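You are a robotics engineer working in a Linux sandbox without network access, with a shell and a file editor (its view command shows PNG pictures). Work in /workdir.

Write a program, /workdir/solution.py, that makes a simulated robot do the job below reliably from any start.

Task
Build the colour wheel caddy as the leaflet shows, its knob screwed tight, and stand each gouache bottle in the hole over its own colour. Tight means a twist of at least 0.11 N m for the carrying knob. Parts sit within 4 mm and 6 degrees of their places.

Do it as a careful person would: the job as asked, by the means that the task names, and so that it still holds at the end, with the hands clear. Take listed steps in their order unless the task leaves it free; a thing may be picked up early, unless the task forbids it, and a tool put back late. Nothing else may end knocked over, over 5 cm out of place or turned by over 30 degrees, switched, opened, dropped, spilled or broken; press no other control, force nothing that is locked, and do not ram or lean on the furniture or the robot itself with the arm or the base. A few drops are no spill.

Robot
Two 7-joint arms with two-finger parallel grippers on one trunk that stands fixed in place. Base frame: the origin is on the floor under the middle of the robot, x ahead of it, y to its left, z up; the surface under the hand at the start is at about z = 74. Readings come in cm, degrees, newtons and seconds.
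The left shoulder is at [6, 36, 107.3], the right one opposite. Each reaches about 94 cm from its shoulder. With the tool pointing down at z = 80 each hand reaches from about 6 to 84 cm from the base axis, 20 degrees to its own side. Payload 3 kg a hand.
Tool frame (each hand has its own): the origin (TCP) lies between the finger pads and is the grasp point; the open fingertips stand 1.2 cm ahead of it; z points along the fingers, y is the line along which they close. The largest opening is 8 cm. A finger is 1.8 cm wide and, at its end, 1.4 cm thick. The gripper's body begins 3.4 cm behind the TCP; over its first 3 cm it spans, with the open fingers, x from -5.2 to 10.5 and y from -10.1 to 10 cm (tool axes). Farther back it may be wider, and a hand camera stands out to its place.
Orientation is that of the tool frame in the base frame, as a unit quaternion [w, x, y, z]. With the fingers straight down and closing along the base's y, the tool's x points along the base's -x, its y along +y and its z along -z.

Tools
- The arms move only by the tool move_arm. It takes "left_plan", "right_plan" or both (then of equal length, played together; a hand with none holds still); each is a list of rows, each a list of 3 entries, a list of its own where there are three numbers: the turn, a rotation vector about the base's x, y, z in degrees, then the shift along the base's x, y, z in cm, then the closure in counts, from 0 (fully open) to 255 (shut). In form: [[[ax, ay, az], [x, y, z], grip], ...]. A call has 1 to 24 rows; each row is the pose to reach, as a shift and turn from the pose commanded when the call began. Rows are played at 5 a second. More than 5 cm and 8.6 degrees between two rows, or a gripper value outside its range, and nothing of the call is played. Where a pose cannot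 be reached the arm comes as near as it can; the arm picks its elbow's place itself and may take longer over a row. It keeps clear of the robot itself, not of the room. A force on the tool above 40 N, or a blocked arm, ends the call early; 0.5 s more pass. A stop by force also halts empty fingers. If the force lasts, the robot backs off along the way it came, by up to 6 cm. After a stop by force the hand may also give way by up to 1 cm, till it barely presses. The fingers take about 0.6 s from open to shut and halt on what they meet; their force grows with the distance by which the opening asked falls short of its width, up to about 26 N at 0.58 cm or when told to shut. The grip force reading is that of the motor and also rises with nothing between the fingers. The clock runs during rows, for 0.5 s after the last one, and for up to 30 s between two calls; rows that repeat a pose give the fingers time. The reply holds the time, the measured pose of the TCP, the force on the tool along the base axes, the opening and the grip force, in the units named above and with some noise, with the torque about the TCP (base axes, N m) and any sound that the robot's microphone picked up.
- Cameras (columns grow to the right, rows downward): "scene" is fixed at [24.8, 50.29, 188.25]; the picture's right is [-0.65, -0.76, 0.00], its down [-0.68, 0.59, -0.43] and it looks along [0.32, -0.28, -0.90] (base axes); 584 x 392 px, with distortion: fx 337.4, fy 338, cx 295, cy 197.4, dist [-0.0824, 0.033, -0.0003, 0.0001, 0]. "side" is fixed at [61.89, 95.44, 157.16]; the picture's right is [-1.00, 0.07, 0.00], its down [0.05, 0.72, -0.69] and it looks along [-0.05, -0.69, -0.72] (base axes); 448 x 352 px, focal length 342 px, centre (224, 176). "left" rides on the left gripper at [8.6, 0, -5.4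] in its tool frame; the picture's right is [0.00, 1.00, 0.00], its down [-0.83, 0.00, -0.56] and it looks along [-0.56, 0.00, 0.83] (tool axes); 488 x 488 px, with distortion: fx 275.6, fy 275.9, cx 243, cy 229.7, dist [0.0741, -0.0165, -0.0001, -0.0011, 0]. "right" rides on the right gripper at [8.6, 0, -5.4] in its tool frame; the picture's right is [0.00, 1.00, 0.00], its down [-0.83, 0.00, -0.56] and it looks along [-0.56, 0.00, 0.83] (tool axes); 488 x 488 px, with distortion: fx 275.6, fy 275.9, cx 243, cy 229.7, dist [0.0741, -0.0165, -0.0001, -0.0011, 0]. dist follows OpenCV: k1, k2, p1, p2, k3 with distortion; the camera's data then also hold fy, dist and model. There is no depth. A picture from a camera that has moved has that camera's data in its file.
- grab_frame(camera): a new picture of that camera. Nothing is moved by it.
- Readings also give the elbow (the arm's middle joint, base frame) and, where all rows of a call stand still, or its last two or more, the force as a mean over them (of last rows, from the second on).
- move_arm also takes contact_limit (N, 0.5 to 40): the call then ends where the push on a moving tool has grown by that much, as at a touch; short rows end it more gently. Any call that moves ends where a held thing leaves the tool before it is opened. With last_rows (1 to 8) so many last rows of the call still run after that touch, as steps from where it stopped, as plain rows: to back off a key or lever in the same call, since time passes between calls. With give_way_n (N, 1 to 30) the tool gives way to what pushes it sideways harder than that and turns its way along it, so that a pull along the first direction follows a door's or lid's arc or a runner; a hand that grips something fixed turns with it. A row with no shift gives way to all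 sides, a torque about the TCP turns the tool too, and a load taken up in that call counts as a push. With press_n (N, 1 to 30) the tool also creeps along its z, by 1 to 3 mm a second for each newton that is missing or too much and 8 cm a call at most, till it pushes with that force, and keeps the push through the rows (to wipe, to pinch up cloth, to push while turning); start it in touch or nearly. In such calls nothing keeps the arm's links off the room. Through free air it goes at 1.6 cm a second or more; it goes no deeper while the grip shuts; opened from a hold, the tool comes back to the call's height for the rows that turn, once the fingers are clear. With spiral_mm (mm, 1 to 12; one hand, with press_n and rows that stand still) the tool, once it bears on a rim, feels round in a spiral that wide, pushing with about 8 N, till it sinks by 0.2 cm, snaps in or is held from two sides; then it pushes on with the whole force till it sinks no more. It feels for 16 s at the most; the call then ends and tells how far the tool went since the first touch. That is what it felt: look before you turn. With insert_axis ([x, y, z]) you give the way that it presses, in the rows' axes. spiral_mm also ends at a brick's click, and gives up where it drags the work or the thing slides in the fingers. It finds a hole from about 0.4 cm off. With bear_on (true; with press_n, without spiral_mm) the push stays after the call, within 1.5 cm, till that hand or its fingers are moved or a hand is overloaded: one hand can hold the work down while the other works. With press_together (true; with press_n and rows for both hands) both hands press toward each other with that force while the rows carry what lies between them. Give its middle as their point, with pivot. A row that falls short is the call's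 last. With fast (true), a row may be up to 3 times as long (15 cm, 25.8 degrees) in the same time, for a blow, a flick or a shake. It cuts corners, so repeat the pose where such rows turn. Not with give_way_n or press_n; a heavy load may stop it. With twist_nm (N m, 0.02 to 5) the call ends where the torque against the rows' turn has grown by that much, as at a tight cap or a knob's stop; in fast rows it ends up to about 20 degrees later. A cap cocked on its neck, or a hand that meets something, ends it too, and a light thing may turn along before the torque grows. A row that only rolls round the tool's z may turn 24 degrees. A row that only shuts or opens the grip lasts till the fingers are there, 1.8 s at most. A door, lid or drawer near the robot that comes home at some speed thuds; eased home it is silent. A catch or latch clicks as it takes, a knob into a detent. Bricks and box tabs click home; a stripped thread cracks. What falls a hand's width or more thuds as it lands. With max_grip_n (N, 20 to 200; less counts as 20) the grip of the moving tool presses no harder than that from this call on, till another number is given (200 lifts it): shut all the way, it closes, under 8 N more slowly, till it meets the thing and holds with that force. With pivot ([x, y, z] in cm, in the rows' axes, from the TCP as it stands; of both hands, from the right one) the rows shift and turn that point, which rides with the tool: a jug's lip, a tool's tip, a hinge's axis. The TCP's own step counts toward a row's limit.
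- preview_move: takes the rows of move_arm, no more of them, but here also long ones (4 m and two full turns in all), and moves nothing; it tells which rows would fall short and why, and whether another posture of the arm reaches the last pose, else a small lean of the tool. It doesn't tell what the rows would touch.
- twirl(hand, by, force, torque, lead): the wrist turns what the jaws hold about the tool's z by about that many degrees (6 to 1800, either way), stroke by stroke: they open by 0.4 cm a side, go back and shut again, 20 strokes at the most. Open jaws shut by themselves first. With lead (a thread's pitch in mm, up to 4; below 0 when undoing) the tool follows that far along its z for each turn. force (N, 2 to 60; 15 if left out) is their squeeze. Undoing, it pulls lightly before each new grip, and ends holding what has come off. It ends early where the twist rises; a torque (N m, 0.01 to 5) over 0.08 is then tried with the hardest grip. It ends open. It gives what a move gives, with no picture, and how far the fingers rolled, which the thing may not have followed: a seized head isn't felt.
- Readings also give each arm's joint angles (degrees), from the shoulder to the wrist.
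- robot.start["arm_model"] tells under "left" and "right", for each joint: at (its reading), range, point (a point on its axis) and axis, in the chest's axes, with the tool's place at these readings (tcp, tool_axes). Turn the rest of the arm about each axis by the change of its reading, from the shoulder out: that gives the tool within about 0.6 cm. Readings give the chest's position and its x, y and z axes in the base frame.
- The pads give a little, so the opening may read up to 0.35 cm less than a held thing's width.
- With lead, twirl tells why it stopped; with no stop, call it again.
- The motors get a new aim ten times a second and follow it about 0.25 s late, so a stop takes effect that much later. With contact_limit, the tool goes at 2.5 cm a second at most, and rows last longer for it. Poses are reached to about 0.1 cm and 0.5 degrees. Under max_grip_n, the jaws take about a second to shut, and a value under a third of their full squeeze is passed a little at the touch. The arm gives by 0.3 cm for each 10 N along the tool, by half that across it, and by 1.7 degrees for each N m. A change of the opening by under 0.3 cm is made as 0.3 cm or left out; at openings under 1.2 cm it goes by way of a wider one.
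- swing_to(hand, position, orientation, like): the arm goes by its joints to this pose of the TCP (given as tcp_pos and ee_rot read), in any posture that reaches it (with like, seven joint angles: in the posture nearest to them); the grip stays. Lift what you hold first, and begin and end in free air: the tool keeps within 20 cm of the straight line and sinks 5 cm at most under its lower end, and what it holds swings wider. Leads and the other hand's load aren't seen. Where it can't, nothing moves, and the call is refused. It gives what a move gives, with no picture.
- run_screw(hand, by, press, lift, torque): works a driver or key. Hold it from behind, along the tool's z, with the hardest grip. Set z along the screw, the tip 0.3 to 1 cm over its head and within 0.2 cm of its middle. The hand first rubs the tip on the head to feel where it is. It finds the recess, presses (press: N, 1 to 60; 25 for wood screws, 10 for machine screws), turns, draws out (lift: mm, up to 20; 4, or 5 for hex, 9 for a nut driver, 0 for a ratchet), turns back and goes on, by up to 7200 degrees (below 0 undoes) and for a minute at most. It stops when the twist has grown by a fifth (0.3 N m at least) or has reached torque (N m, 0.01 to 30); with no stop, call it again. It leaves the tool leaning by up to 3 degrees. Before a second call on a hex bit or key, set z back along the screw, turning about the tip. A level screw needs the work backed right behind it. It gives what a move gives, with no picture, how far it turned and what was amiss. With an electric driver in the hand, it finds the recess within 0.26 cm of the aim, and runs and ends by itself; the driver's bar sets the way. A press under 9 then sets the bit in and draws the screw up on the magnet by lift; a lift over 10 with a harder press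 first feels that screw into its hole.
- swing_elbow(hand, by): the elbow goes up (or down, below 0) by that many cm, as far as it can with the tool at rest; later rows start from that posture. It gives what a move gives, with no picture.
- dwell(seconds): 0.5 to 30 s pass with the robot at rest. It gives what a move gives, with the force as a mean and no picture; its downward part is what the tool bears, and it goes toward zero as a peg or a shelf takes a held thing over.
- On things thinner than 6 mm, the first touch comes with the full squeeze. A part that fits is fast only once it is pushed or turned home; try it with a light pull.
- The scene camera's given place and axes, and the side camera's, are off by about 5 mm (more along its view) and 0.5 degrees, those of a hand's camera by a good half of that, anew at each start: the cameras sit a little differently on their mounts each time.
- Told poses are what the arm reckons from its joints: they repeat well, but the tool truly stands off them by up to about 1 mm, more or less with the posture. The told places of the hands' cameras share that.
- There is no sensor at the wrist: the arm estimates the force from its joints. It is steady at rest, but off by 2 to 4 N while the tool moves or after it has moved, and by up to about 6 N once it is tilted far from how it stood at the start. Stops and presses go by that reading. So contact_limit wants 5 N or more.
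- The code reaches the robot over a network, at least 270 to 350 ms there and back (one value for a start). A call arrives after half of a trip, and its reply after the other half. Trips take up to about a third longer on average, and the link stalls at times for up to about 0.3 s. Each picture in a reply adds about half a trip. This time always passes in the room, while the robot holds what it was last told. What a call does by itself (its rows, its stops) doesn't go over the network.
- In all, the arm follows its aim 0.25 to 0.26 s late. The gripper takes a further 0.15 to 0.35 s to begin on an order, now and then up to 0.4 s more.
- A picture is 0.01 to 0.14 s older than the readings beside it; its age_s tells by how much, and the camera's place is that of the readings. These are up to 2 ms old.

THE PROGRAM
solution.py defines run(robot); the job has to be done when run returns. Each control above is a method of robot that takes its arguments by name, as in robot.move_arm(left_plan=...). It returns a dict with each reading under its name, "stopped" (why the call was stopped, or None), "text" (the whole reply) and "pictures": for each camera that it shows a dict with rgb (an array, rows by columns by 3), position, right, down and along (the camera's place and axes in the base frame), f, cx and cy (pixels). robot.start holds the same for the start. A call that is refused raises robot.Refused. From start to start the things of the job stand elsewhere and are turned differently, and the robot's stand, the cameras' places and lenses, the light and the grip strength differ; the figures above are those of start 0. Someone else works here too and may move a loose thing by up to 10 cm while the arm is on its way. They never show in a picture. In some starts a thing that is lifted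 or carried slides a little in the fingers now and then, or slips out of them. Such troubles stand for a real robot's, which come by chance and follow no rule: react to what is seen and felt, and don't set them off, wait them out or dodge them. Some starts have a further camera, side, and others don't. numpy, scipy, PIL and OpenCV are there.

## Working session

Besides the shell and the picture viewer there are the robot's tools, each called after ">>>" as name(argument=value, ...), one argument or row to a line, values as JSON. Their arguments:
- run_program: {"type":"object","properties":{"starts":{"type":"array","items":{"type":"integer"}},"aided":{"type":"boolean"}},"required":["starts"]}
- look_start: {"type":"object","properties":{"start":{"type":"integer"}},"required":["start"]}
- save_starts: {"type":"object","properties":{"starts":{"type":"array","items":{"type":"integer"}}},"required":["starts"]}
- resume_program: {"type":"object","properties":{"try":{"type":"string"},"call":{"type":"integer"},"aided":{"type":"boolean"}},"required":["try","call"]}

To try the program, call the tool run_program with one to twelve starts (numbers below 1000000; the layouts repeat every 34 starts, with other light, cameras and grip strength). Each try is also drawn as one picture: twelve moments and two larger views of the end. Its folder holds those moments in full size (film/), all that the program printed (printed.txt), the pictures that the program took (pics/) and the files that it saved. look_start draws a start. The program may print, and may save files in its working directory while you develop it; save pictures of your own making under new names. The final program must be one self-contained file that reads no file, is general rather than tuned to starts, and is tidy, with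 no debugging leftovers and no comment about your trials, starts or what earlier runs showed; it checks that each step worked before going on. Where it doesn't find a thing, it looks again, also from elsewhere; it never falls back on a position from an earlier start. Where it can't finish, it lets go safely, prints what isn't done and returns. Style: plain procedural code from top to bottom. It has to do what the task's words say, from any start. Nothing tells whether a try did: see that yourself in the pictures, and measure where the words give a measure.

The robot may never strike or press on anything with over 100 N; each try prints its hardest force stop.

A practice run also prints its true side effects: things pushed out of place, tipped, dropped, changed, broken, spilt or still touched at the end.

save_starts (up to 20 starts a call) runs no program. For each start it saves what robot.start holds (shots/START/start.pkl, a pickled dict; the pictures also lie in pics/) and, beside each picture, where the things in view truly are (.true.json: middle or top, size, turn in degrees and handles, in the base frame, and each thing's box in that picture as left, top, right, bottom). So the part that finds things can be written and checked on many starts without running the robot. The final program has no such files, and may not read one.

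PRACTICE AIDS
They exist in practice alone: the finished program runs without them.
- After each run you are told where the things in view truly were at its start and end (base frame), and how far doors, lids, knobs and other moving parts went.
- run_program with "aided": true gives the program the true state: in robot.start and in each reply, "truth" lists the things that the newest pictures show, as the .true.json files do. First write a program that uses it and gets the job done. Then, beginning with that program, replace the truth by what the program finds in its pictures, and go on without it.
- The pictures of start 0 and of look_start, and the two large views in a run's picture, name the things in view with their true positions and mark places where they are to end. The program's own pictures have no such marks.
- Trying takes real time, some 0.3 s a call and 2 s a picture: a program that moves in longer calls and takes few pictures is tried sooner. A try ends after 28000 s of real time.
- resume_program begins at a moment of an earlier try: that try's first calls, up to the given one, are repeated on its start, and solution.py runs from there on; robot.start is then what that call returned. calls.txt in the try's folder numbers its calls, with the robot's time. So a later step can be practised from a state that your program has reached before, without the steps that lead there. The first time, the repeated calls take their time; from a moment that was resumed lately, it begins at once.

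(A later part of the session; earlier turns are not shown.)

>>> run_program(
  starts=[424,425,426,427,428,429,430,431,432,433,434,439],
  aided=false,
)

```text
start 424: the program ran to its end; ended at 1291 s after 669 calls; force stops 0; side effects: none; picture: runs/068_start424/film.png
truly, at the start (base frame, cm): colour wheel base middle [77.1, -2.6, 78.2], turned -174.0 degrees; spacer pillar middle [62.6, 42.4, 75.8], turned -173.0 degrees; spacer pillar middle [64.2, 21.7, 76.4], turned 72.0 degrees; spacer pillar middle [56.5, 28.1, 75.8], turned 129.0 degrees; spacer pillar middle [57.1, 13.4, 76.4], turned 85.0 degrees; guide plate middle [77.6, 27.8, 74.8], turned -100.0 degrees; red gouache bottle middle [85.9, -24.5, 78.4], turned -156.0 degrees; orange gouache bottle middle [69.8, -19.4, 78.4], turned -63.0 degrees; yellow gouache bottle middle [80.2, -39.7, 77.9], turned 110.0 degrees; green gouache bottle middle [85.1, -29.7, 78.4], turned 65.0 degrees; teal gouache bottle middle [75.6, -25.7, 78.4], turned -119.0 degrees; blue gouache bottle middle [76.2, -19.6, 78.4], turned 24.0 degrees; purple gouache bottle middle [68.6, -32.5, 78.4], turned 83.0 degrees; pink gouache bottle middle [69.6, -26.6, 78.4], turned 134.0 degrees; carrying knob middle [56.9, -26.9, 75.3], turned -105.0 degrees; caddy project board middle [71.9, 1.4, 74.0], turned -92.0 degrees
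truly, at the end (base frame, cm): colour wheel base middle [76.9, -2.7, 78.2], turned -174.0 degrees; spacer pillar middle [74.4, -0.7, 77.7], turned 149.0 degrees; spacer pillar middle [78.9, -0.2, 77.7], turned 8.0 degrees; spacer pillar middle [74.9, -5.2, 77.7], turned 15.0 degrees; spacer pillar middle [79.3, -4.7, 77.7], turned 172.0 degrees; guide plate middle [76.9, -2.7, 80.5], turned -174.0 degrees; red gouache bottle middle [77.6, -9.0, 79.6], turned -151.0 degrees; orange gouache bottle middle [81.8, -6.7, 79.6], turned -12.0 degrees; yellow gouache bottle middle [83.2, -2.0, 79.6], turned 176.0 degrees; green gouache bottle middle [80.9, 2.3, 79.6], turned 116.0 degrees; teal gouache bottle middle [76.2, 3.6, 79.6], turned -82.0 degrees; blue gouache bottle middle [72.0, 1.3, 79.6], turned 45.0 degrees; purple gouache bottle middle [70.6, -3.4, 79.6], turned 89.0 degrees; pink gouache bottle middle [72.9, -7.7, 79.6], turned 109.0 degrees; carrying knob middle [76.8, -2.7, 84.6], turned 101.0 degrees
The caddy is built and filled.

start 425: the program ran to its end; ended at 1682 s after 894 calls; force stops 0; side effects: none; picture: runs/068_start425/film.png
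truly, at the start (base frame, cm): colour wheel base middle [67.4, 0.3, 79.9], turned -92.0 degrees; spacer pillar middle [55.3, 35.4, 77.9], turned 178.0 degrees; spacer pillar middle [63.2, 31.5, 77.9], turned -172.0 degrees; spacer pillar middle [49.1, 21.5, 77.3], turned -71.0 degrees; spacer pillar middle [54.8, 15.5, 77.9], turned -138.0 degrees; guide plate middle [76.5, 26.0, 76.3], turned 178.0 degrees; red gouache bottle middle [91.6, -26.7, 76.2], turned -92.0 degrees; orange gouache bottle middle [74.3, -20.6, 80.0], turned -158.0 degrees; yellow gouache bottle middle [63.5, -25.1, 80.0], turned -92.0 degrees; green gouache bottle middle [78.2, -45.5, 76.6], turned -180.0 degrees; teal gouache bottle middle [65.5, -32.3, 80.0], turned -92.0 degrees; blue gouache bottle middle [83.9, -8.4, 80.0], turned 122.0 degrees; purple gouache bottle middle [76.1, -27.8, 80.0], turned 124.0 degrees; pink gouache bottle middle [91.3, -34.5, 76.2], turned -93.0 degrees; carrying knob middle [57.2, -25.8, 76.8], turned -36.0 degrees; caddy project board middle [69.3, 0.3, 75.5], turned -92.0 degrees
truly, at the end (base frame, cm): colour wheel base middle [67.7, 0.4, 79.9], turned -90.0 degrees; spacer pillar middle [65.4, 2.8, 79.3], turned -47.0 degrees; spacer pillar middle [70.0, -1.9, 79.3], turned 118.0 degrees; spacer pillar middle [65.4, -1.9, 79.2], turned -178.0 degrees; spacer pillar middle [70.0, 2.7, 79.3], turned -62.0 degrees; guide plate middle [67.7, 0.4, 82.2], turned -180.0 degrees; red gouache bottle middle [74.2, 0.4, 81.3], turned -140.0 degrees; orange gouache bottle middle [72.4, 5.1, 81.3], turned 142.0 degrees; yellow gouache bottle middle [67.7, 7.0, 81.3], turned 13.0 degrees; green gouache bottle middle [63.1, 5.0, 81.3], turned 77.0 degrees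; teal gouache bottle middle [61.1, 0.4, 81.3], turned -64.0 degrees; blue gouache bottle middle [63.0, -4.3, 81.3], turned 137.0 degrees; purple gouache bottle middle [67.8, -6.2, 81.3], turned 108.0 degrees; pink gouache bottle middle [72.4, -4.2, 81.3], turned 39.0 degrees; carrying knob middle [67.7, 0.4, 86.4], turned 40.0 degrees
Mishap: the bottle is not where it was
Mishap: the bottle slid to the fingertips and was put back
The caddy is built and filled.

start 426: the program ran to its end; ended at 1752 s after 922 calls; force stops 0; side effects: none; picture: runs/068_start426/film.png
truly, at the start (base frame, cm): colour wheel base middle [73.7, 9.8, 79.3], turned 70.0 degrees; spacer pillar middle [44.4, 34.3, 76.9], turned 41.0 degrees; spacer pillar middle [52.4, 32.5, 76.9], turned -15.0 degrees; spacer pillar middle [48.1, 22.2, 76.9], turned -105.0 degrees; spacer pillar middle [54.2, 0.9, 77.4], turned -137.0 degrees; guide plate middle [69.8, 34.2, 75.8], turned 90.0 degrees; red gouache bottle middle [74.0, -22.0, 79.5], turned -82.0 degrees; orange gouache bottle middle [80.1, -8.8, 79.5], turned 164.0 degrees; yellow gouache bottle middle [66.5, -41.9, 75.7], turned -2.0 degrees; green gouache bottle middle [91.3, -35.5, 75.7], turned 87.0 degrees; teal gouache bottle middle [64.8, -29.4, 79.5], turned -93.0 degrees; blue gouache bottle middle [65.3, -11.4, 79.5], turned 159.0 degrees; purple gouache bottle middle [80.5, -27.6, 79.5], turned 95.0 degrees; pink gouache bottle middle [74.9, -28.8, 79.5], turned -98.0 degrees; carrying knob middle [58.0, -21.5, 76.3], turned -66.0 degrees; caddy project board middle [69.6, 2.4, 75.1], turned -91.0 degrees
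truly, at the end (base frame, cm): colour wheel base middle [72.1, 9.7, 79.3], turned 69.0 degrees; spacer pillar middle [73.4, 6.8, 78.8], turned -70.0 degrees; spacer pillar middle [70.8, 12.6, 78.7], turned -31.0 degrees; spacer pillar middle [69.2, 8.4, 78.7], turned -145.0 degrees; spacer pillar middle [75.0, 11.0, 78.7], turned 142.0 degrees; guide plate middle [72.1, 9.7, 81.7], turned 69.0 degrees; red gouache bottle middle [66.1, 11.9, 80.7], turned 63.0 degrees; orange gouache bottle middle [66.3, 7.0, 80.7], turned -156.0 degrees; yellow gouache bottle middle [69.8, 3.7, 80.7], turned -20.0 degrees; green gouache bottle middle [74.7, 3.9, 80.7], turned 55.0 degrees; teal gouache bottle middle [78.1, 7.5, 80.7], turned -27.0 degrees; blue gouache bottle middle [78.0, 12.4, 80.7], turned 94.0 degrees; purple gouache bottle middle [74.4, 15.7, 80.7], turned -127.0 degrees; pink gouache bottle middle [69.5, 15.5, 80.7], turned 16.0 degrees; carrying knob middle [72.1, 9.7, 85.8], turned 32.0 degrees
Mishap: the bottle has slipped out of the fingers
The caddy is built and filled.

start 427: the program ran to its end; ended at 1752 s after 908 calls; force stops 0; side effects: none; picture: runs/068_start427/film.png
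truly, at the start (base frame, cm): colour wheel base middle [65.8, 22.5, 78.6], turned 92.0 degrees; spacer pillar middle [44.4, 45.1, 76.0], turned 55.0 degrees; spacer pillar middle [51.4, 33.8, 76.6], turned -26.0 degrees; spacer pillar middle [49.5, 42.6, 76.6], turned 119.0 degrees; spacer pillar middle [60.9, 1.0, 76.6], turned -24.0 degrees; guide plate middle [68.2, 51.6, 74.9], turned 20.0 degrees; red gouache bottle middle [92.5, -19.6, 74.8], turned 93.0 degrees; orange gouache bottle middle [80.8, 15.2, 78.8], turned -42.0 degrees; yellow gouache bottle middle [91.7, -10.9, 74.8], turned 92.0 degrees; green gouache bottle middle [79.8, -31.8, 75.3], turned -85.0 degrees; teal gouache bottle middle [69.0, -7.4, 78.8], turned 113.0 degrees; blue gouache bottle middle [79.5, 2.7, 78.8], turned 5.0 degrees; purple gouache bottle middle [78.6, -6.9, 78.8], turned -89.0 degrees; pink gouache bottle middle [65.3, -20.5, 78.8], turned -23.0 degrees; carrying knob middle [44.0, -7.5, 74.8], turned -16.0 degrees; painted t-shirt middle [75.5, -38.7, 76.2], its own corners (two of the hem, then the upper outer ends) [[74.5, -30.7, 73.3], [75.7, -37.9, 73.3], [65.7, -44.0, 73.3], [82.8, -32.8, 73.3]], the middle of its top edge [73.5, -47.1, 73.7], 21% lying open
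truly, at the end (base frame, cm): colour wheel base middle [65.9, 22.5, 78.6], turned 93.0 degrees; spacer pillar middle [63.7, 20.0, 78.0], turned -67.0 degrees; spacer pillar middle [68.4, 20.3, 78.0], turned -48.0 degrees; spacer pillar middle [68.2, 25.0, 78.0], turned 147.0 degrees; spacer pillar middle [63.5, 24.7, 78.0], turned -16.0 degrees; guide plate middle [65.9, 22.5, 81.0], turned 3.0 degrees; red gouache bottle middle [59.2, 22.1, 80.1], turned 13.0 degrees; orange gouache bottle middle [61.4, 17.4, 80.1], turned 70.0 degrees; yellow gouache bottle middle [66.3, 15.7, 80.1], turned 151.0 degrees; green gouache bottle middle [70.9, 18.0, 80.1], turned 40.0 degrees; teal gouache bottle middle [72.6, 22.8, 80.1], turned -169.0 degrees; blue gouache bottle middle [70.5, 27.5, 80.1], turned -101.0 degrees; purple gouache bottle middle [65.6, 29.3, 80.1], turned -140.0 degrees; pink gouache bottle middle [60.9, 27.0, 80.1], turned -14.0 degrees; carrying knob middle [65.9, 22.5, 85.4], turned -71.0 degrees
The caddy is built and filled.

start 428: the program ran to its end; ended at 1381 s after 726 calls; force stops 0; side effects: none; picture: runs/068_start428/film.png
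truly, at the start (base frame, cm): colour wheel base middle [70.3, 18.3, 78.8], turned -84.0 degrees; spacer pillar middle [55.2, 55.5, 76.4], turned -106.0 degrees; spacer pillar middle [51.4, 45.6, 76.4], turned 69.0 degrees; spacer pillar middle [56.1, 37.3, 77.0], turned 96.0 degrees; spacer pillar middle [55.1, 5.0, 74.5], turned -79.0 degrees; guide plate middle [74.6, 54.6, 75.4], turned 42.0 degrees; red gouache bottle middle [79.3, -5.2, 79.0], turned -27.0 degrees; orange gouache bottle middle [84.9, 24.3, 79.0], turned 18.0 degrees; yellow gouache bottle middle [71.3, -13.5, 79.0], turned -111.0 degrees; green gouache bottle middle [89.8, -18.7, 78.5], turned -43.0 degrees; teal gouache bottle middle [69.5, 0.5, 79.0], turned -84.0 degrees; blue gouache bottle middle [81.0, 0.9, 79.0], turned -153.0 degrees; purple gouache bottle middle [80.4, -20.2, 78.5], turned -50.0 degrees; pink gouache bottle middle [88.7, -5.5, 79.0], turned -150.0 degrees; carrying knob middle [68.3, -6.0, 75.9], turned 164.0 degrees; caddy project board middle [72.2, 18.5, 74.7], turned -84.0 degrees
truly, at the end (base frame, cm): colour wheel base middle [70.8, 18.3, 78.8], turned -83.0 degrees; spacer pillar middle [73.3, 16.3, 78.3], turned -159.0 degrees; spacer pillar middle [68.9, 15.8, 78.3], turned -20.0 degrees; spacer pillar middle [68.3, 20.3, 78.3], turned -113.0 degrees; spacer pillar middle [72.7, 20.8, 78.3], turned -115.0 degrees; guide plate middle [70.8, 18.3, 81.1], turned 6.0 degrees; red gouache bottle middle [77.0, 19.0, 80.2], turned -140.0 degrees; orange gouache bottle middle [74.8, 23.2, 80.2], turned -51.0 degrees; yellow gouache bottle middle [70.1, 24.6, 80.2], turned -104.0 degrees; green gouache bottle middle [65.9, 22.2, 80.2], turned -46.0 degrees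; teal gouache bottle middle [64.6, 17.5, 80.2], turned -121.0 degrees; blue gouache bottle middle [66.9, 13.3, 80.2], turned -41.0 degrees; purple gouache bottle middle [71.5, 12.1, 80.2], turned 22.0 degrees; pink gouache bottle middle [75.8, 14.4, 80.2], turned 36.0 degrees; carrying knob middle [70.8, 18.3, 85.2], turned -159.0 degrees
The caddy is built and filled.

start 429: the program ran to its end; ended at 1558 s after 796 calls; force stops 0; side effects: none; picture: runs/068_start429/film.png
truly, at the start (base frame, cm): colour wheel base middle [64.9, 12.6, 79.2], turned -90.0 degrees; spacer pillar middle [46.1, 51.5, 76.7], turned -54.0 degrees; spacer pillar middle [57.7, 29.1, 77.3], turned 149.0 degrees; spacer pillar middle [48.4, 31.5, 76.7], turned -38.0 degrees; spacer pillar middle [48.7, 8.5, 76.7], turned -91.0 degrees; guide plate middle [69.1, 36.4, 75.6], turned -89.0 degrees; red gouache bottle middle [83.0, -12.5, 79.4], turned -169.0 degrees; orange gouache bottle middle [82.3, -1.6, 79.4], turned -81.0 degrees; yellow gouache bottle middle [74.9, -30.7, 78.8], turned 50.0 degrees; green gouache bottle middle [83.0, -33.8, 75.5], turned -177.0 degrees; teal gouache bottle middle [70.4, -13.6, 79.4], turned 176.0 degrees; blue gouache bottle middle [79.2, 11.4, 79.4], turned 38.0 degrees; purple gouache bottle middle [90.9, -26.0, 75.5], turned -91.0 degrees; pink gouache bottle middle [65.1, -21.7, 79.4], turned 172.0 degrees; carrying knob middle [56.3, -12.0, 76.1], turned 14.0 degrees; painted t-shirt middle [72.9, -43.4, 77.1], its own corners (two of the hem, then the upper outer ends) [[72.3, -35.5, 74.1], [73.3, -42.6, 74.1], [63.1, -48.4, 74.0], [80.5, -37.7, 74.0]], the middle of its top edge [70.8, -51.8, 74.4], 20%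 lying open
truly, at the end (base frame, cm): colour wheel base middle [65.1, 12.7, 79.2], turned -90.0 degrees; spacer pillar middle [67.4, 10.3, 78.6], turned -99.0 degrees; spacer pillar middle [62.7, 10.3, 78.6], turned 50.0 degrees; spacer pillar middle [67.4, 15.1, 78.6], turned -3.0 degrees; spacer pillar middle [62.7, 15.0, 78.6], turned -55.0 degrees; guide plate middle [65.1, 12.6, 81.7], turned -90.0 degrees; red gouache bottle middle [71.8, 12.7, 80.7], turned -89.0 degrees; orange gouache bottle middle [69.8, 17.4, 80.7], turned 169.0 degrees; yellow gouache bottle middle [65.1, 19.4, 80.7], turned -114.0 degrees; green gouache bottle middle [60.3, 17.3, 80.7], turned 130.0 degrees; teal gouache bottle middle [58.3, 12.6, 80.7], turned -154.0 degrees; blue gouache bottle middle [60.4, 7.9, 80.7], turned 98.0 degrees; purple gouache bottle middle [65.1, 6.0, 80.7], turned 126.0 degrees; pink gouache bottle middle [69.8, 7.9, 80.7], turned -114.0 degrees; carrying knob middle [65.1, 12.7, 85.9], turned -48.0 degrees
The caddy is built and filled.

start 430: the program ran to its end; ended at 1471 s after 772 calls; force stops 0; side effects: none; picture: runs/068_start430/film.png
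truly, at the start (base frame, cm): colour wheel base middle [67.2, 7.8, 78.8], turned -91.0 degrees; spacer pillar middle [58.5, 44.2, 76.8], turned 5.0 degrees; spacer pillar middle [60.5, 37.8, 76.8], turned -152.0 degrees; spacer pillar middle [53.4, 32.1, 76.8], turned -105.0 degrees; spacer pillar middle [47.4, 8.9, 76.3], turned 124.0 degrees; guide plate middle [76.8, 34.7, 75.2], turned -169.0 degrees; red gouache bottle middle [73.9, -21.5, 79.0], turned -32.0 degrees; orange gouache bottle middle [83.1, -8.7, 79.0], turned 146.0 degrees; yellow gouache bottle middle [63.8, -12.2, 79.0], turned 101.0 degrees; green gouache bottle middle [82.0, -31.1, 79.0], turned 60.0 degrees; teal gouache bottle middle [64.6, -24.4, 79.0], turned 24.0 degrees; blue gouache bottle middle [81.7, 9.5, 79.0], turned 76.0 degrees; purple gouache bottle middle [92.2, -22.1, 75.1], turned 88.0 degrees; pink gouache bottle middle [67.8, -38.1, 75.1], turned -4.0 degrees; carrying knob middle [54.1, -19.2, 75.7], turned 121.0 degrees; caddy project board middle [69.1, 7.7, 74.4], turned -91.0 degrees
truly, at the end (base frame, cm): colour wheel base middle [67.3, 7.8, 78.8], turned -91.0 degrees; spacer pillar middle [65.0, 10.2, 78.2], turned 130.0 degrees; spacer pillar middle [69.7, 10.1, 78.2], turned -122.0 degrees; spacer pillar middle [69.6, 5.5, 78.2], turned -141.0 degrees; spacer pillar middle [64.9, 5.5, 78.2], turned 88.0 degrees; guide plate middle [67.3, 7.7, 81.2], turned 179.0 degrees; red gouache bottle middle [73.9, 7.7, 80.2], turned 163.0 degrees; orange gouache bottle middle [72.1, 12.4, 80.2], turned 76.0 degrees; yellow gouache bottle middle [67.4, 14.4, 80.2], turned 100.0 degrees; green gouache bottle middle [62.6, 12.5, 80.2], turned 60.0 degrees; teal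 gouache bottle middle [60.6, 7.8, 80.2], turned 53.0 degrees; blue gouache bottle middle [62.5, 3.1, 80.2], turned -165.0 degrees; purple gouache bottle middle [67.2, 1.1, 80.2], turned 170.0 degrees; pink gouache bottle middle [72.0, 3.1, 80.2], turned -103.0 degrees; carrying knob middle [67.3, 7.8, 85.4], turned -106.0 degrees
The caddy is built and filled.

start 431: the program ran to its end; ended at 1384 s after 724 calls; force stops 0; side effects: none; picture: runs/068_start431/film.png
truly, at the start (base frame, cm): colour wheel base middle [63.9, -2.3, 79.7], turned -5.0 degrees; spacer pillar middle [53.3, 43.3, 77.3], turned -116.0 degrees; spacer pillar middle [56.4, 27.7, 77.8], turned 175.0 degrees; spacer pillar middle [44.1, 23.3, 77.3], turned -121.0 degrees; spacer pillar middle [48.0, -1.7, 77.3], turned 80.0 degrees; guide plate middle [69.0, 33.1, 76.3], turned 1.0 degrees; red gouache bottle middle [66.5, -22.7, 79.9], turned 19.0 degrees; orange gouache bottle middle [80.4, -1.9, 79.9], turned 176.0 degrees; yellow gouache bottle middle [60.9, -32.2, 79.9], turned -65.0 degrees; green gouache bottle middle [87.0, -24.7, 76.2], turned -93.0 degrees; teal gouache bottle middle [70.2, -38.5, 79.3], turned 28.0 degrees; blue gouache bottle middle [63.9, 13.1, 79.9], turned 122.0 degrees; purple gouache bottle middle [80.0, -34.1, 79.9], turned 149.0 degrees; pink gouache bottle middle [74.7, -21.4, 79.9], turned 137.0 degrees; carrying knob middle [46.8, -21.5, 76.2], turned 171.0 degrees; caddy project board middle [65.7, 2.1, 75.5], turned -90.0 degrees
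truly, at the end (base frame, cm): colour wheel base middle [64.0, -2.3, 79.7], turned -4.0 degrees; spacer pillar middle [61.9, 0.1, 79.1], turned -149.0 degrees; spacer pillar middle [66.0, -4.7, 79.1], turned 111.0 degrees; spacer pillar middle [61.5, -4.4, 79.1], turned -149.0 degrees; spacer pillar middle [66.4, -0.3, 79.1], turned -14.0 degrees; guide plate middle [64.0, -2.3, 82.0], turned -5.0 degrees; red gouache bottle middle [64.5, 4.0, 81.1], turned -1.0 degrees; orange gouache bottle middle [59.8, 2.5, 81.1], turned 142.0 degrees; yellow gouache bottle middle [57.6, -1.8, 81.1], turned -23.0 degrees; green gouache bottle middle [59.1, -6.4, 81.1], turned -38.0 degrees; teal gouache bottle middle [63.4, -8.6, 81.1], turned 69.0 degrees; blue gouache bottle middle [68.1, -7.2, 81.1], turned 163.0 degrees; purple gouache bottle middle [70.2, -2.9, 81.1], turned -175.0 degrees; pink gouache bottle middle [68.8, 1.8, 81.1], turned 162.0 degrees; carrying knob middle [64.0, -2.3, 86.1], turned -122.0 degrees
The caddy is built and filled.

start 432: the program ran to its end; ended at 1693 s after 817 calls; force stops 0; side effects: none; picture: runs/068_start432/film.png
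truly, at the start (base frame, cm): colour wheel base middle [68.6, 8.9, 80.1], turned -95.0 degrees; spacer pillar middle [52.9, 49.1, 77.4], turned 123.0 degrees; spacer pillar middle [63.3, 37.2, 78.0], turned -163.0 degrees; spacer pillar middle [64.4, 41.6, 78.0], turned -150.0 degrees; spacer pillar middle [48.9, 15.9, 77.4], turned -12.0 degrees; guide plate middle [81.4, 37.0, 76.3], turned -91.0 degrees; red gouache bottle middle [80.6, -15.9, 80.2], turned -4.0 degrees; orange gouache bottle middle [81.9, 2.1, 80.2], turned 51.0 degrees; yellow gouache bottle middle [91.2, -29.2, 76.3], turned -96.0 degrees; green gouache bottle middle [77.8, -29.8, 80.2], turned -11.0 degrees; teal gouache bottle middle [77.8, -23.5, 80.2], turned -154.0 degrees; blue gouache bottle middle [69.0, -9.4, 80.2], turned 6.0 degrees; purple gouache bottle middle [85.1, -18.3, 80.2], turned -85.0 degrees; pink gouache bottle middle [64.1, -22.8, 80.2], turned -94.0 degrees; carrying knob middle [61.8, -16.1, 76.9], turned -58.0 degrees; caddy project board middle [70.5, 8.7, 75.5], turned -95.0 degrees
truly, at the end (base frame, cm): colour wheel base middle [68.5, 8.9, 80.1], turned -92.0 degrees; spacer pillar middle [66.1, 11.4, 79.4], turned -99.0 degrees; spacer pillar middle [70.9, 11.2, 79.4], turned 30.0 degrees; spacer pillar middle [66.0, 6.6, 79.4], turned 93.0 degrees; spacer pillar middle [70.8, 6.4, 79.4], turned -49.0 degrees; guide plate middle [68.5, 8.9, 82.5], turned 178.0 degrees; red gouache bottle middle [75.2, 8.6, 81.5], turned 19.0 degrees; orange gouache bottle middle [73.5, 13.5, 81.5], turned -41.0 degrees; yellow gouache bottle middle [68.7, 15.7, 81.5], turned -157.0 degrees; green gouache bottle middle [63.8, 13.9, 81.5], turned 160.0 degrees; teal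 gouache bottle middle [61.7, 9.2, 81.5], turned -172.0 degrees; blue gouache bottle middle [63.5, 4.3, 81.5], turned 139.0 degrees; purple gouache bottle middle [68.2, 2.1, 81.5], turned -38.0 degrees; pink gouache bottle middle [73.2, 3.9, 81.5], turned -116.0 degrees; carrying knob middle [68.5, 8.9, 86.9], turned 165.0 degrees
Mishap: the bottle has slipped out of the fingers
Mishap: the bottle has slipped out of the fingers
The caddy is built and filled.

start 433: the program ran to its end; ended at 1311 s after 680 calls; force stops 0; side effects: none; picture: runs/068_start433/film.png
truly, at the start (base frame, cm): colour wheel base middle [65.2, -0.4, 78.6], turned -96.0 degrees; spacer pillar middle [47.4, 43.0, 76.1], turned 39.0 degrees; spacer pillar middle [52.1, 19.9, 76.1], turned -111.0 degrees; spacer pillar middle [46.9, 28.0, 76.1], turned 125.0 degrees; spacer pillar middle [50.4, 2.0, 76.1], turned -154.0 degrees; guide plate middle [74.0, 33.6, 75.0], turned 130.0 degrees; red gouache bottle middle [63.8, -23.9, 78.8], turned -81.0 degrees; orange gouache bottle middle [78.4, -11.5, 78.8], turned 173.0 degrees; yellow gouache bottle middle [61.1, -35.0, 78.8], turned 43.0 degrees; green gouache bottle middle [76.3, -27.1, 78.8], turned 141.0 degrees; teal gouache bottle middle [60.4, -18.4, 78.8], turned -96.0 degrees; blue gouache bottle middle [81.1, -1.0, 78.8], turned 85.0 degrees; purple gouache bottle middle [67.1, -31.7, 78.8], turned 102.0 degrees; pink gouache bottle middle [76.6, -42.5, 78.2], turned -149.0 degrees; carrying knob middle [43.9, -20.6, 74.9], turned -144.0 degrees; caddy project board middle [67.1, -0.7, 74.2], turned -96.0 degrees
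truly, at the end (base frame, cm): colour wheel base middle [65.3, -0.5, 78.6], turned -96.0 degrees; spacer pillar middle [67.9, 1.6, 78.0], turned 58.0 degrees; spacer pillar middle [67.3, -3.0, 78.0], turned -176.0 degrees; spacer pillar middle [63.3, 2.1, 78.0], turned -66.0 degrees; spacer pillar middle [62.8, -2.5, 78.0], turned 129.0 degrees; guide plate middle [65.3, -0.5, 81.0], turned 84.0 degrees; red gouache bottle middle [71.8, -1.2, 80.0], turned -163.0 degrees; orange gouache bottle middle [70.4, 3.6, 80.0], turned 149.0 degrees; yellow gouache bottle middle [66.0, 6.1, 80.0], turned 97.0 degrees; green gouache bottle middle [61.2, 4.7, 80.0], turned -89.0 degrees; teal gouache bottle middle [58.7, 0.3, 80.0], turned -74.0 degrees; blue gouache bottle middle [60.2, -4.6, 80.0], turned -160.0 degrees; purple gouache bottle middle [64.6, -7.0, 80.0], turned 177.0 degrees; pink gouache bottle middle [69.4, -5.6, 80.0], turned -51.0 degrees; carrying knob middle [65.3, -0.5, 85.2], turned 10.0 degrees
Mishap: the bottle slid to the fingertips and was put back
The caddy is built and filled.

start 434: the program ran to its end; ended at 1910 s after 986 calls; force stops 0; side effects: none; picture: runs/068_start434/film.png
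truly, at the start (base frame, cm): colour wheel base middle [65.1, 16.3, 79.7], turned 90.0 degrees; spacer pillar middle [53.3, 45.2, 77.8], turned 85.0 degrees; spacer pillar middle [56.6, 40.9, 77.8], turned -89.0 degrees; spacer pillar middle [48.8, 38.1, 77.3], turned 92.0 degrees; spacer pillar middle [42.1, 12.1, 77.3], turned 14.0 degrees; guide plate middle [73.4, 43.3, 76.2], turned -141.0 degrees; red gouache bottle middle [92.3, -22.7, 76.1], turned 91.0 degrees; orange gouache bottle middle [79.7, 27.2, 79.9], turned 177.0 degrees; yellow gouache bottle middle [65.6, -22.0, 79.9], turned 26.0 degrees; green gouache bottle middle [90.4, -8.4, 76.1], turned -89.0 degrees; teal gouache bottle middle [68.4, -9.7, 79.9], turned -160.0 degrees; blue gouache bottle middle [80.6, 9.5, 79.9], turned 62.0 degrees; purple gouache bottle middle [73.7, -9.2, 79.9], turned 65.0 degrees; pink gouache bottle middle [75.6, -22.8, 79.9], turned 33.0 degrees; carrying knob middle [53.0, -11.0, 76.5], turned -121.0 degrees; caddy project board middle [69.0, 14.0, 75.5], turned -89.0 degrees
truly, at the end (base frame, cm): colour wheel base middle [65.2, 16.2, 79.7], turned 91.0 degrees; spacer pillar middle [63.0, 18.4, 79.1], turned 81.0 degrees; spacer pillar middle [63.0, 13.9, 79.1], turned 165.0 degrees; spacer pillar middle [67.5, 14.0, 79.1], turned 143.0 degrees; spacer pillar middle [67.4, 18.6, 79.1], turned 65.0 degrees; guide plate middle [65.2, 16.2, 82.0], turned -179.0 degrees; red gouache bottle middle [58.8, 16.1, 81.1], turned -97.0 degrees; orange gouache bottle middle [60.8, 11.6, 81.1], turned -135.0 degrees; yellow gouache bottle middle [65.3, 9.8, 81.1], turned -153.0 degrees; green gouache bottle middle [69.8, 11.8, 81.1], turned -111.0 degrees; teal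 gouache bottle middle [71.6, 16.3, 81.1], turned -44.0 degrees; blue gouache bottle middle [69.6, 20.8, 81.1], turned -71.0 degrees; purple gouache bottle middle [65.2, 22.6, 81.1], turned 84.0 degrees; pink gouache bottle middle [60.6, 20.7, 81.1], turned 154.0 degrees; carrying knob middle [65.2, 16.2, 86.1], turned -60.0 degrees
Mishap: the bottle has slipped out of the fingers
Mishap: the bottle does not go in
The caddy is built and filled.

start 439: the program ran to its end; ended at 1392 s after 745 calls; force stops 0; side effects: none; picture: runs/068_start439/film.png
truly, at the start (base frame, cm): colour wheel base middle [67.3, 3.7, 80.3], turned -95.0 degrees; spacer pillar middle [56.2, 38.7, 78.3], turned -169.0 degrees; spacer pillar middle [47.2, 24.4, 77.7], turned 44.0 degrees; spacer pillar middle [52.1, 29.5, 75.7], turned -93.0 degrees; spacer pillar middle [52.4, 20.9, 77.7], turned -45.0 degrees; guide plate middle [75.3, 39.4, 76.6], turned -90.0 degrees; red gouache bottle middle [71.6, -29.4, 80.4], turned -89.0 degrees; orange gouache bottle middle [81.3, -11.8, 80.4], turned -110.0 degrees; yellow gouache bottle middle [80.8, -36.1, 80.4], turned 9.0 degrees; green gouache bottle middle [80.6, -28.7, 80.4], turned -126.0 degrees; teal gouache bottle middle [67.7, -20.4, 80.4], turned -47.0 degrees; blue gouache bottle middle [82.8, -5.2, 80.4], turned -103.0 degrees; purple gouache bottle middle [62.3, -33.4, 80.4], turned 3.0 degrees; pink gouache bottle middle [58.2, -40.5, 76.6], turned 170.0 degrees; carrying knob middle [39.8, -11.1, 76.6], turned 122.0 degrees; caddy project board middle [69.2, 3.6, 75.9], turned -95.0 degrees
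truly, at the end (base frame, cm): colour wheel base middle [67.3, 3.8, 80.3], turned -94.0 degrees; spacer pillar middle [65.2, 6.3, 79.6], turned -169.0 degrees; spacer pillar middle [64.8, 1.6, 79.6], turned 20.0 degrees; spacer pillar middle [69.5, 1.3, 79.6], turned -161.0 degrees; spacer pillar middle [69.9, 5.9, 79.7], turned 6.0 degrees; guide plate middle [67.3, 3.7, 82.7], turned 176.0 degrees; red gouache bottle middle [73.9, 3.2, 81.7], turned -4.0 degrees; orange gouache bottle middle [72.3, 8.1, 81.7], turned -53.0 degrees; yellow gouache bottle middle [67.9, 10.4, 81.7], turned 95.0 degrees; green gouache bottle middle [63.0, 8.8, 81.7], turned -12.0 degrees; teal gouache bottle middle [60.7, 4.2, 81.7], turned -23.0 degrees; blue gouache bottle middle [62.3, -0.6, 81.7], turned -82.0 degrees; purple gouache bottle middle [66.8, -2.8, 81.7], turned 44.0 degrees; pink gouache bottle middle [71.7, -1.3, 81.7], turned 67.0 degrees; carrying knob middle [67.3, 3.8, 86.9], turned 66.0 degrees
Mishap: the bottle has slipped out of the fingers
The caddy is built and filled.
```

```bash
cd /workdir && cmp solution.py final_v2.py && grep -n "#" solution.py | cut -c1-170; grep -n -i "print(\|open(\|pickle\|truth\|\bstart [0-9]\|trial\|earlier run\|debug\|todo\|sleep" solution.py | cut -c1-170; python3 - <<'E'
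import ast,re,collections
s=open('/workdir/solution.py').read(); t=ast.parse(s)
names=collections.Counter(n.id for n in ast.walk(t) if isinstance(n,ast.Name) and isinstance(n.ctx,ast.Load))
for n in t.body:
    if isinstance(n,ast.FunctionDef) and not names[n.name]: print('unused fn',n.name)
    if isinstance(n,ast.Assign):
        for x in ast.walk(n.targets[0]):
            if isinstance(x,ast.Name) and not names[x.id]: print('unused const',x.id)
    if isinstance(n,(ast.Import,ast.ImportFrom)):
        for a in n.names:
            if not names[a.asname or a.name]: print('unused import',a.name)
for f in ast.walk(t):
    if isinstance(f,ast.FunctionDef):
        loads={n.id for n in ast.walk(f) if isinstance(n,ast.Name) and isinstance(n.ctx,ast.Load)}
        for n in ast.walk(f):
            if isinstance(n,ast.Name) and isinstance(n.ctx,ast.Store) and n.id not in loads and n.id!='_': print('unused local',f.name,n.id)
        for a in f.args.args:
            if a.arg not in loads: print('unused arg',f.name,a.arg)
print('longest',max(map(len,s.split('\n'))),'classes',sum(isinstance(n,ast.ClassDef) for n in ast.walk(t)), 'triple blanks',len(re.findall(r'\n\n\n\n',s)))
E
```

```text
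22:# The paints' hues, in the order of the base's sectors (anticlockwise from above), and the leaflet's steps.
29:# Nominal sizes; one common scale is measured on the base.
37:# Each kind as a stack of cylinders (from, to, radius) along its z, and the rims (z, radius) that show.
48:# The part of the desk that is searched, as a grid.
55:# ---------------------------------------------------------------- geometry
190:# ---------------------------------------------------------------- pictures
248:# ---------------------------------------------------------------- fitting outlines to pictures
362:# ---------------------------------------------------------------- plan views
503:# ---------------------------------------------------------------- finding the base and the furniture
648:# ---------------------------------------------------------------- finding the loose things
841:# ---------------------------------------------------------------- the arms and the room around them
959:# ---------------------------------------------------------------- moving
1144:# ---------------------------------------------------------------- what is where
1450:# ---------------------------------------------------------------- choosing a grip
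1600:# ---------------------------------------------------------------- taking and carrying
1893:# ---------------------------------------------------------------- fitting the parts
2078:# ---------------------------------------------------------------- the job
2225:            print("Mishap:", mishap)
2241:            print("Mishap:", mishap)
2253:    print("Not done: " + ", ".join(missing) if missing else "The caddy is built and filled.")
unused fn run
unused arg edges view
unused local grip_width b
longest 151 classes 0 triple blanks 0
```

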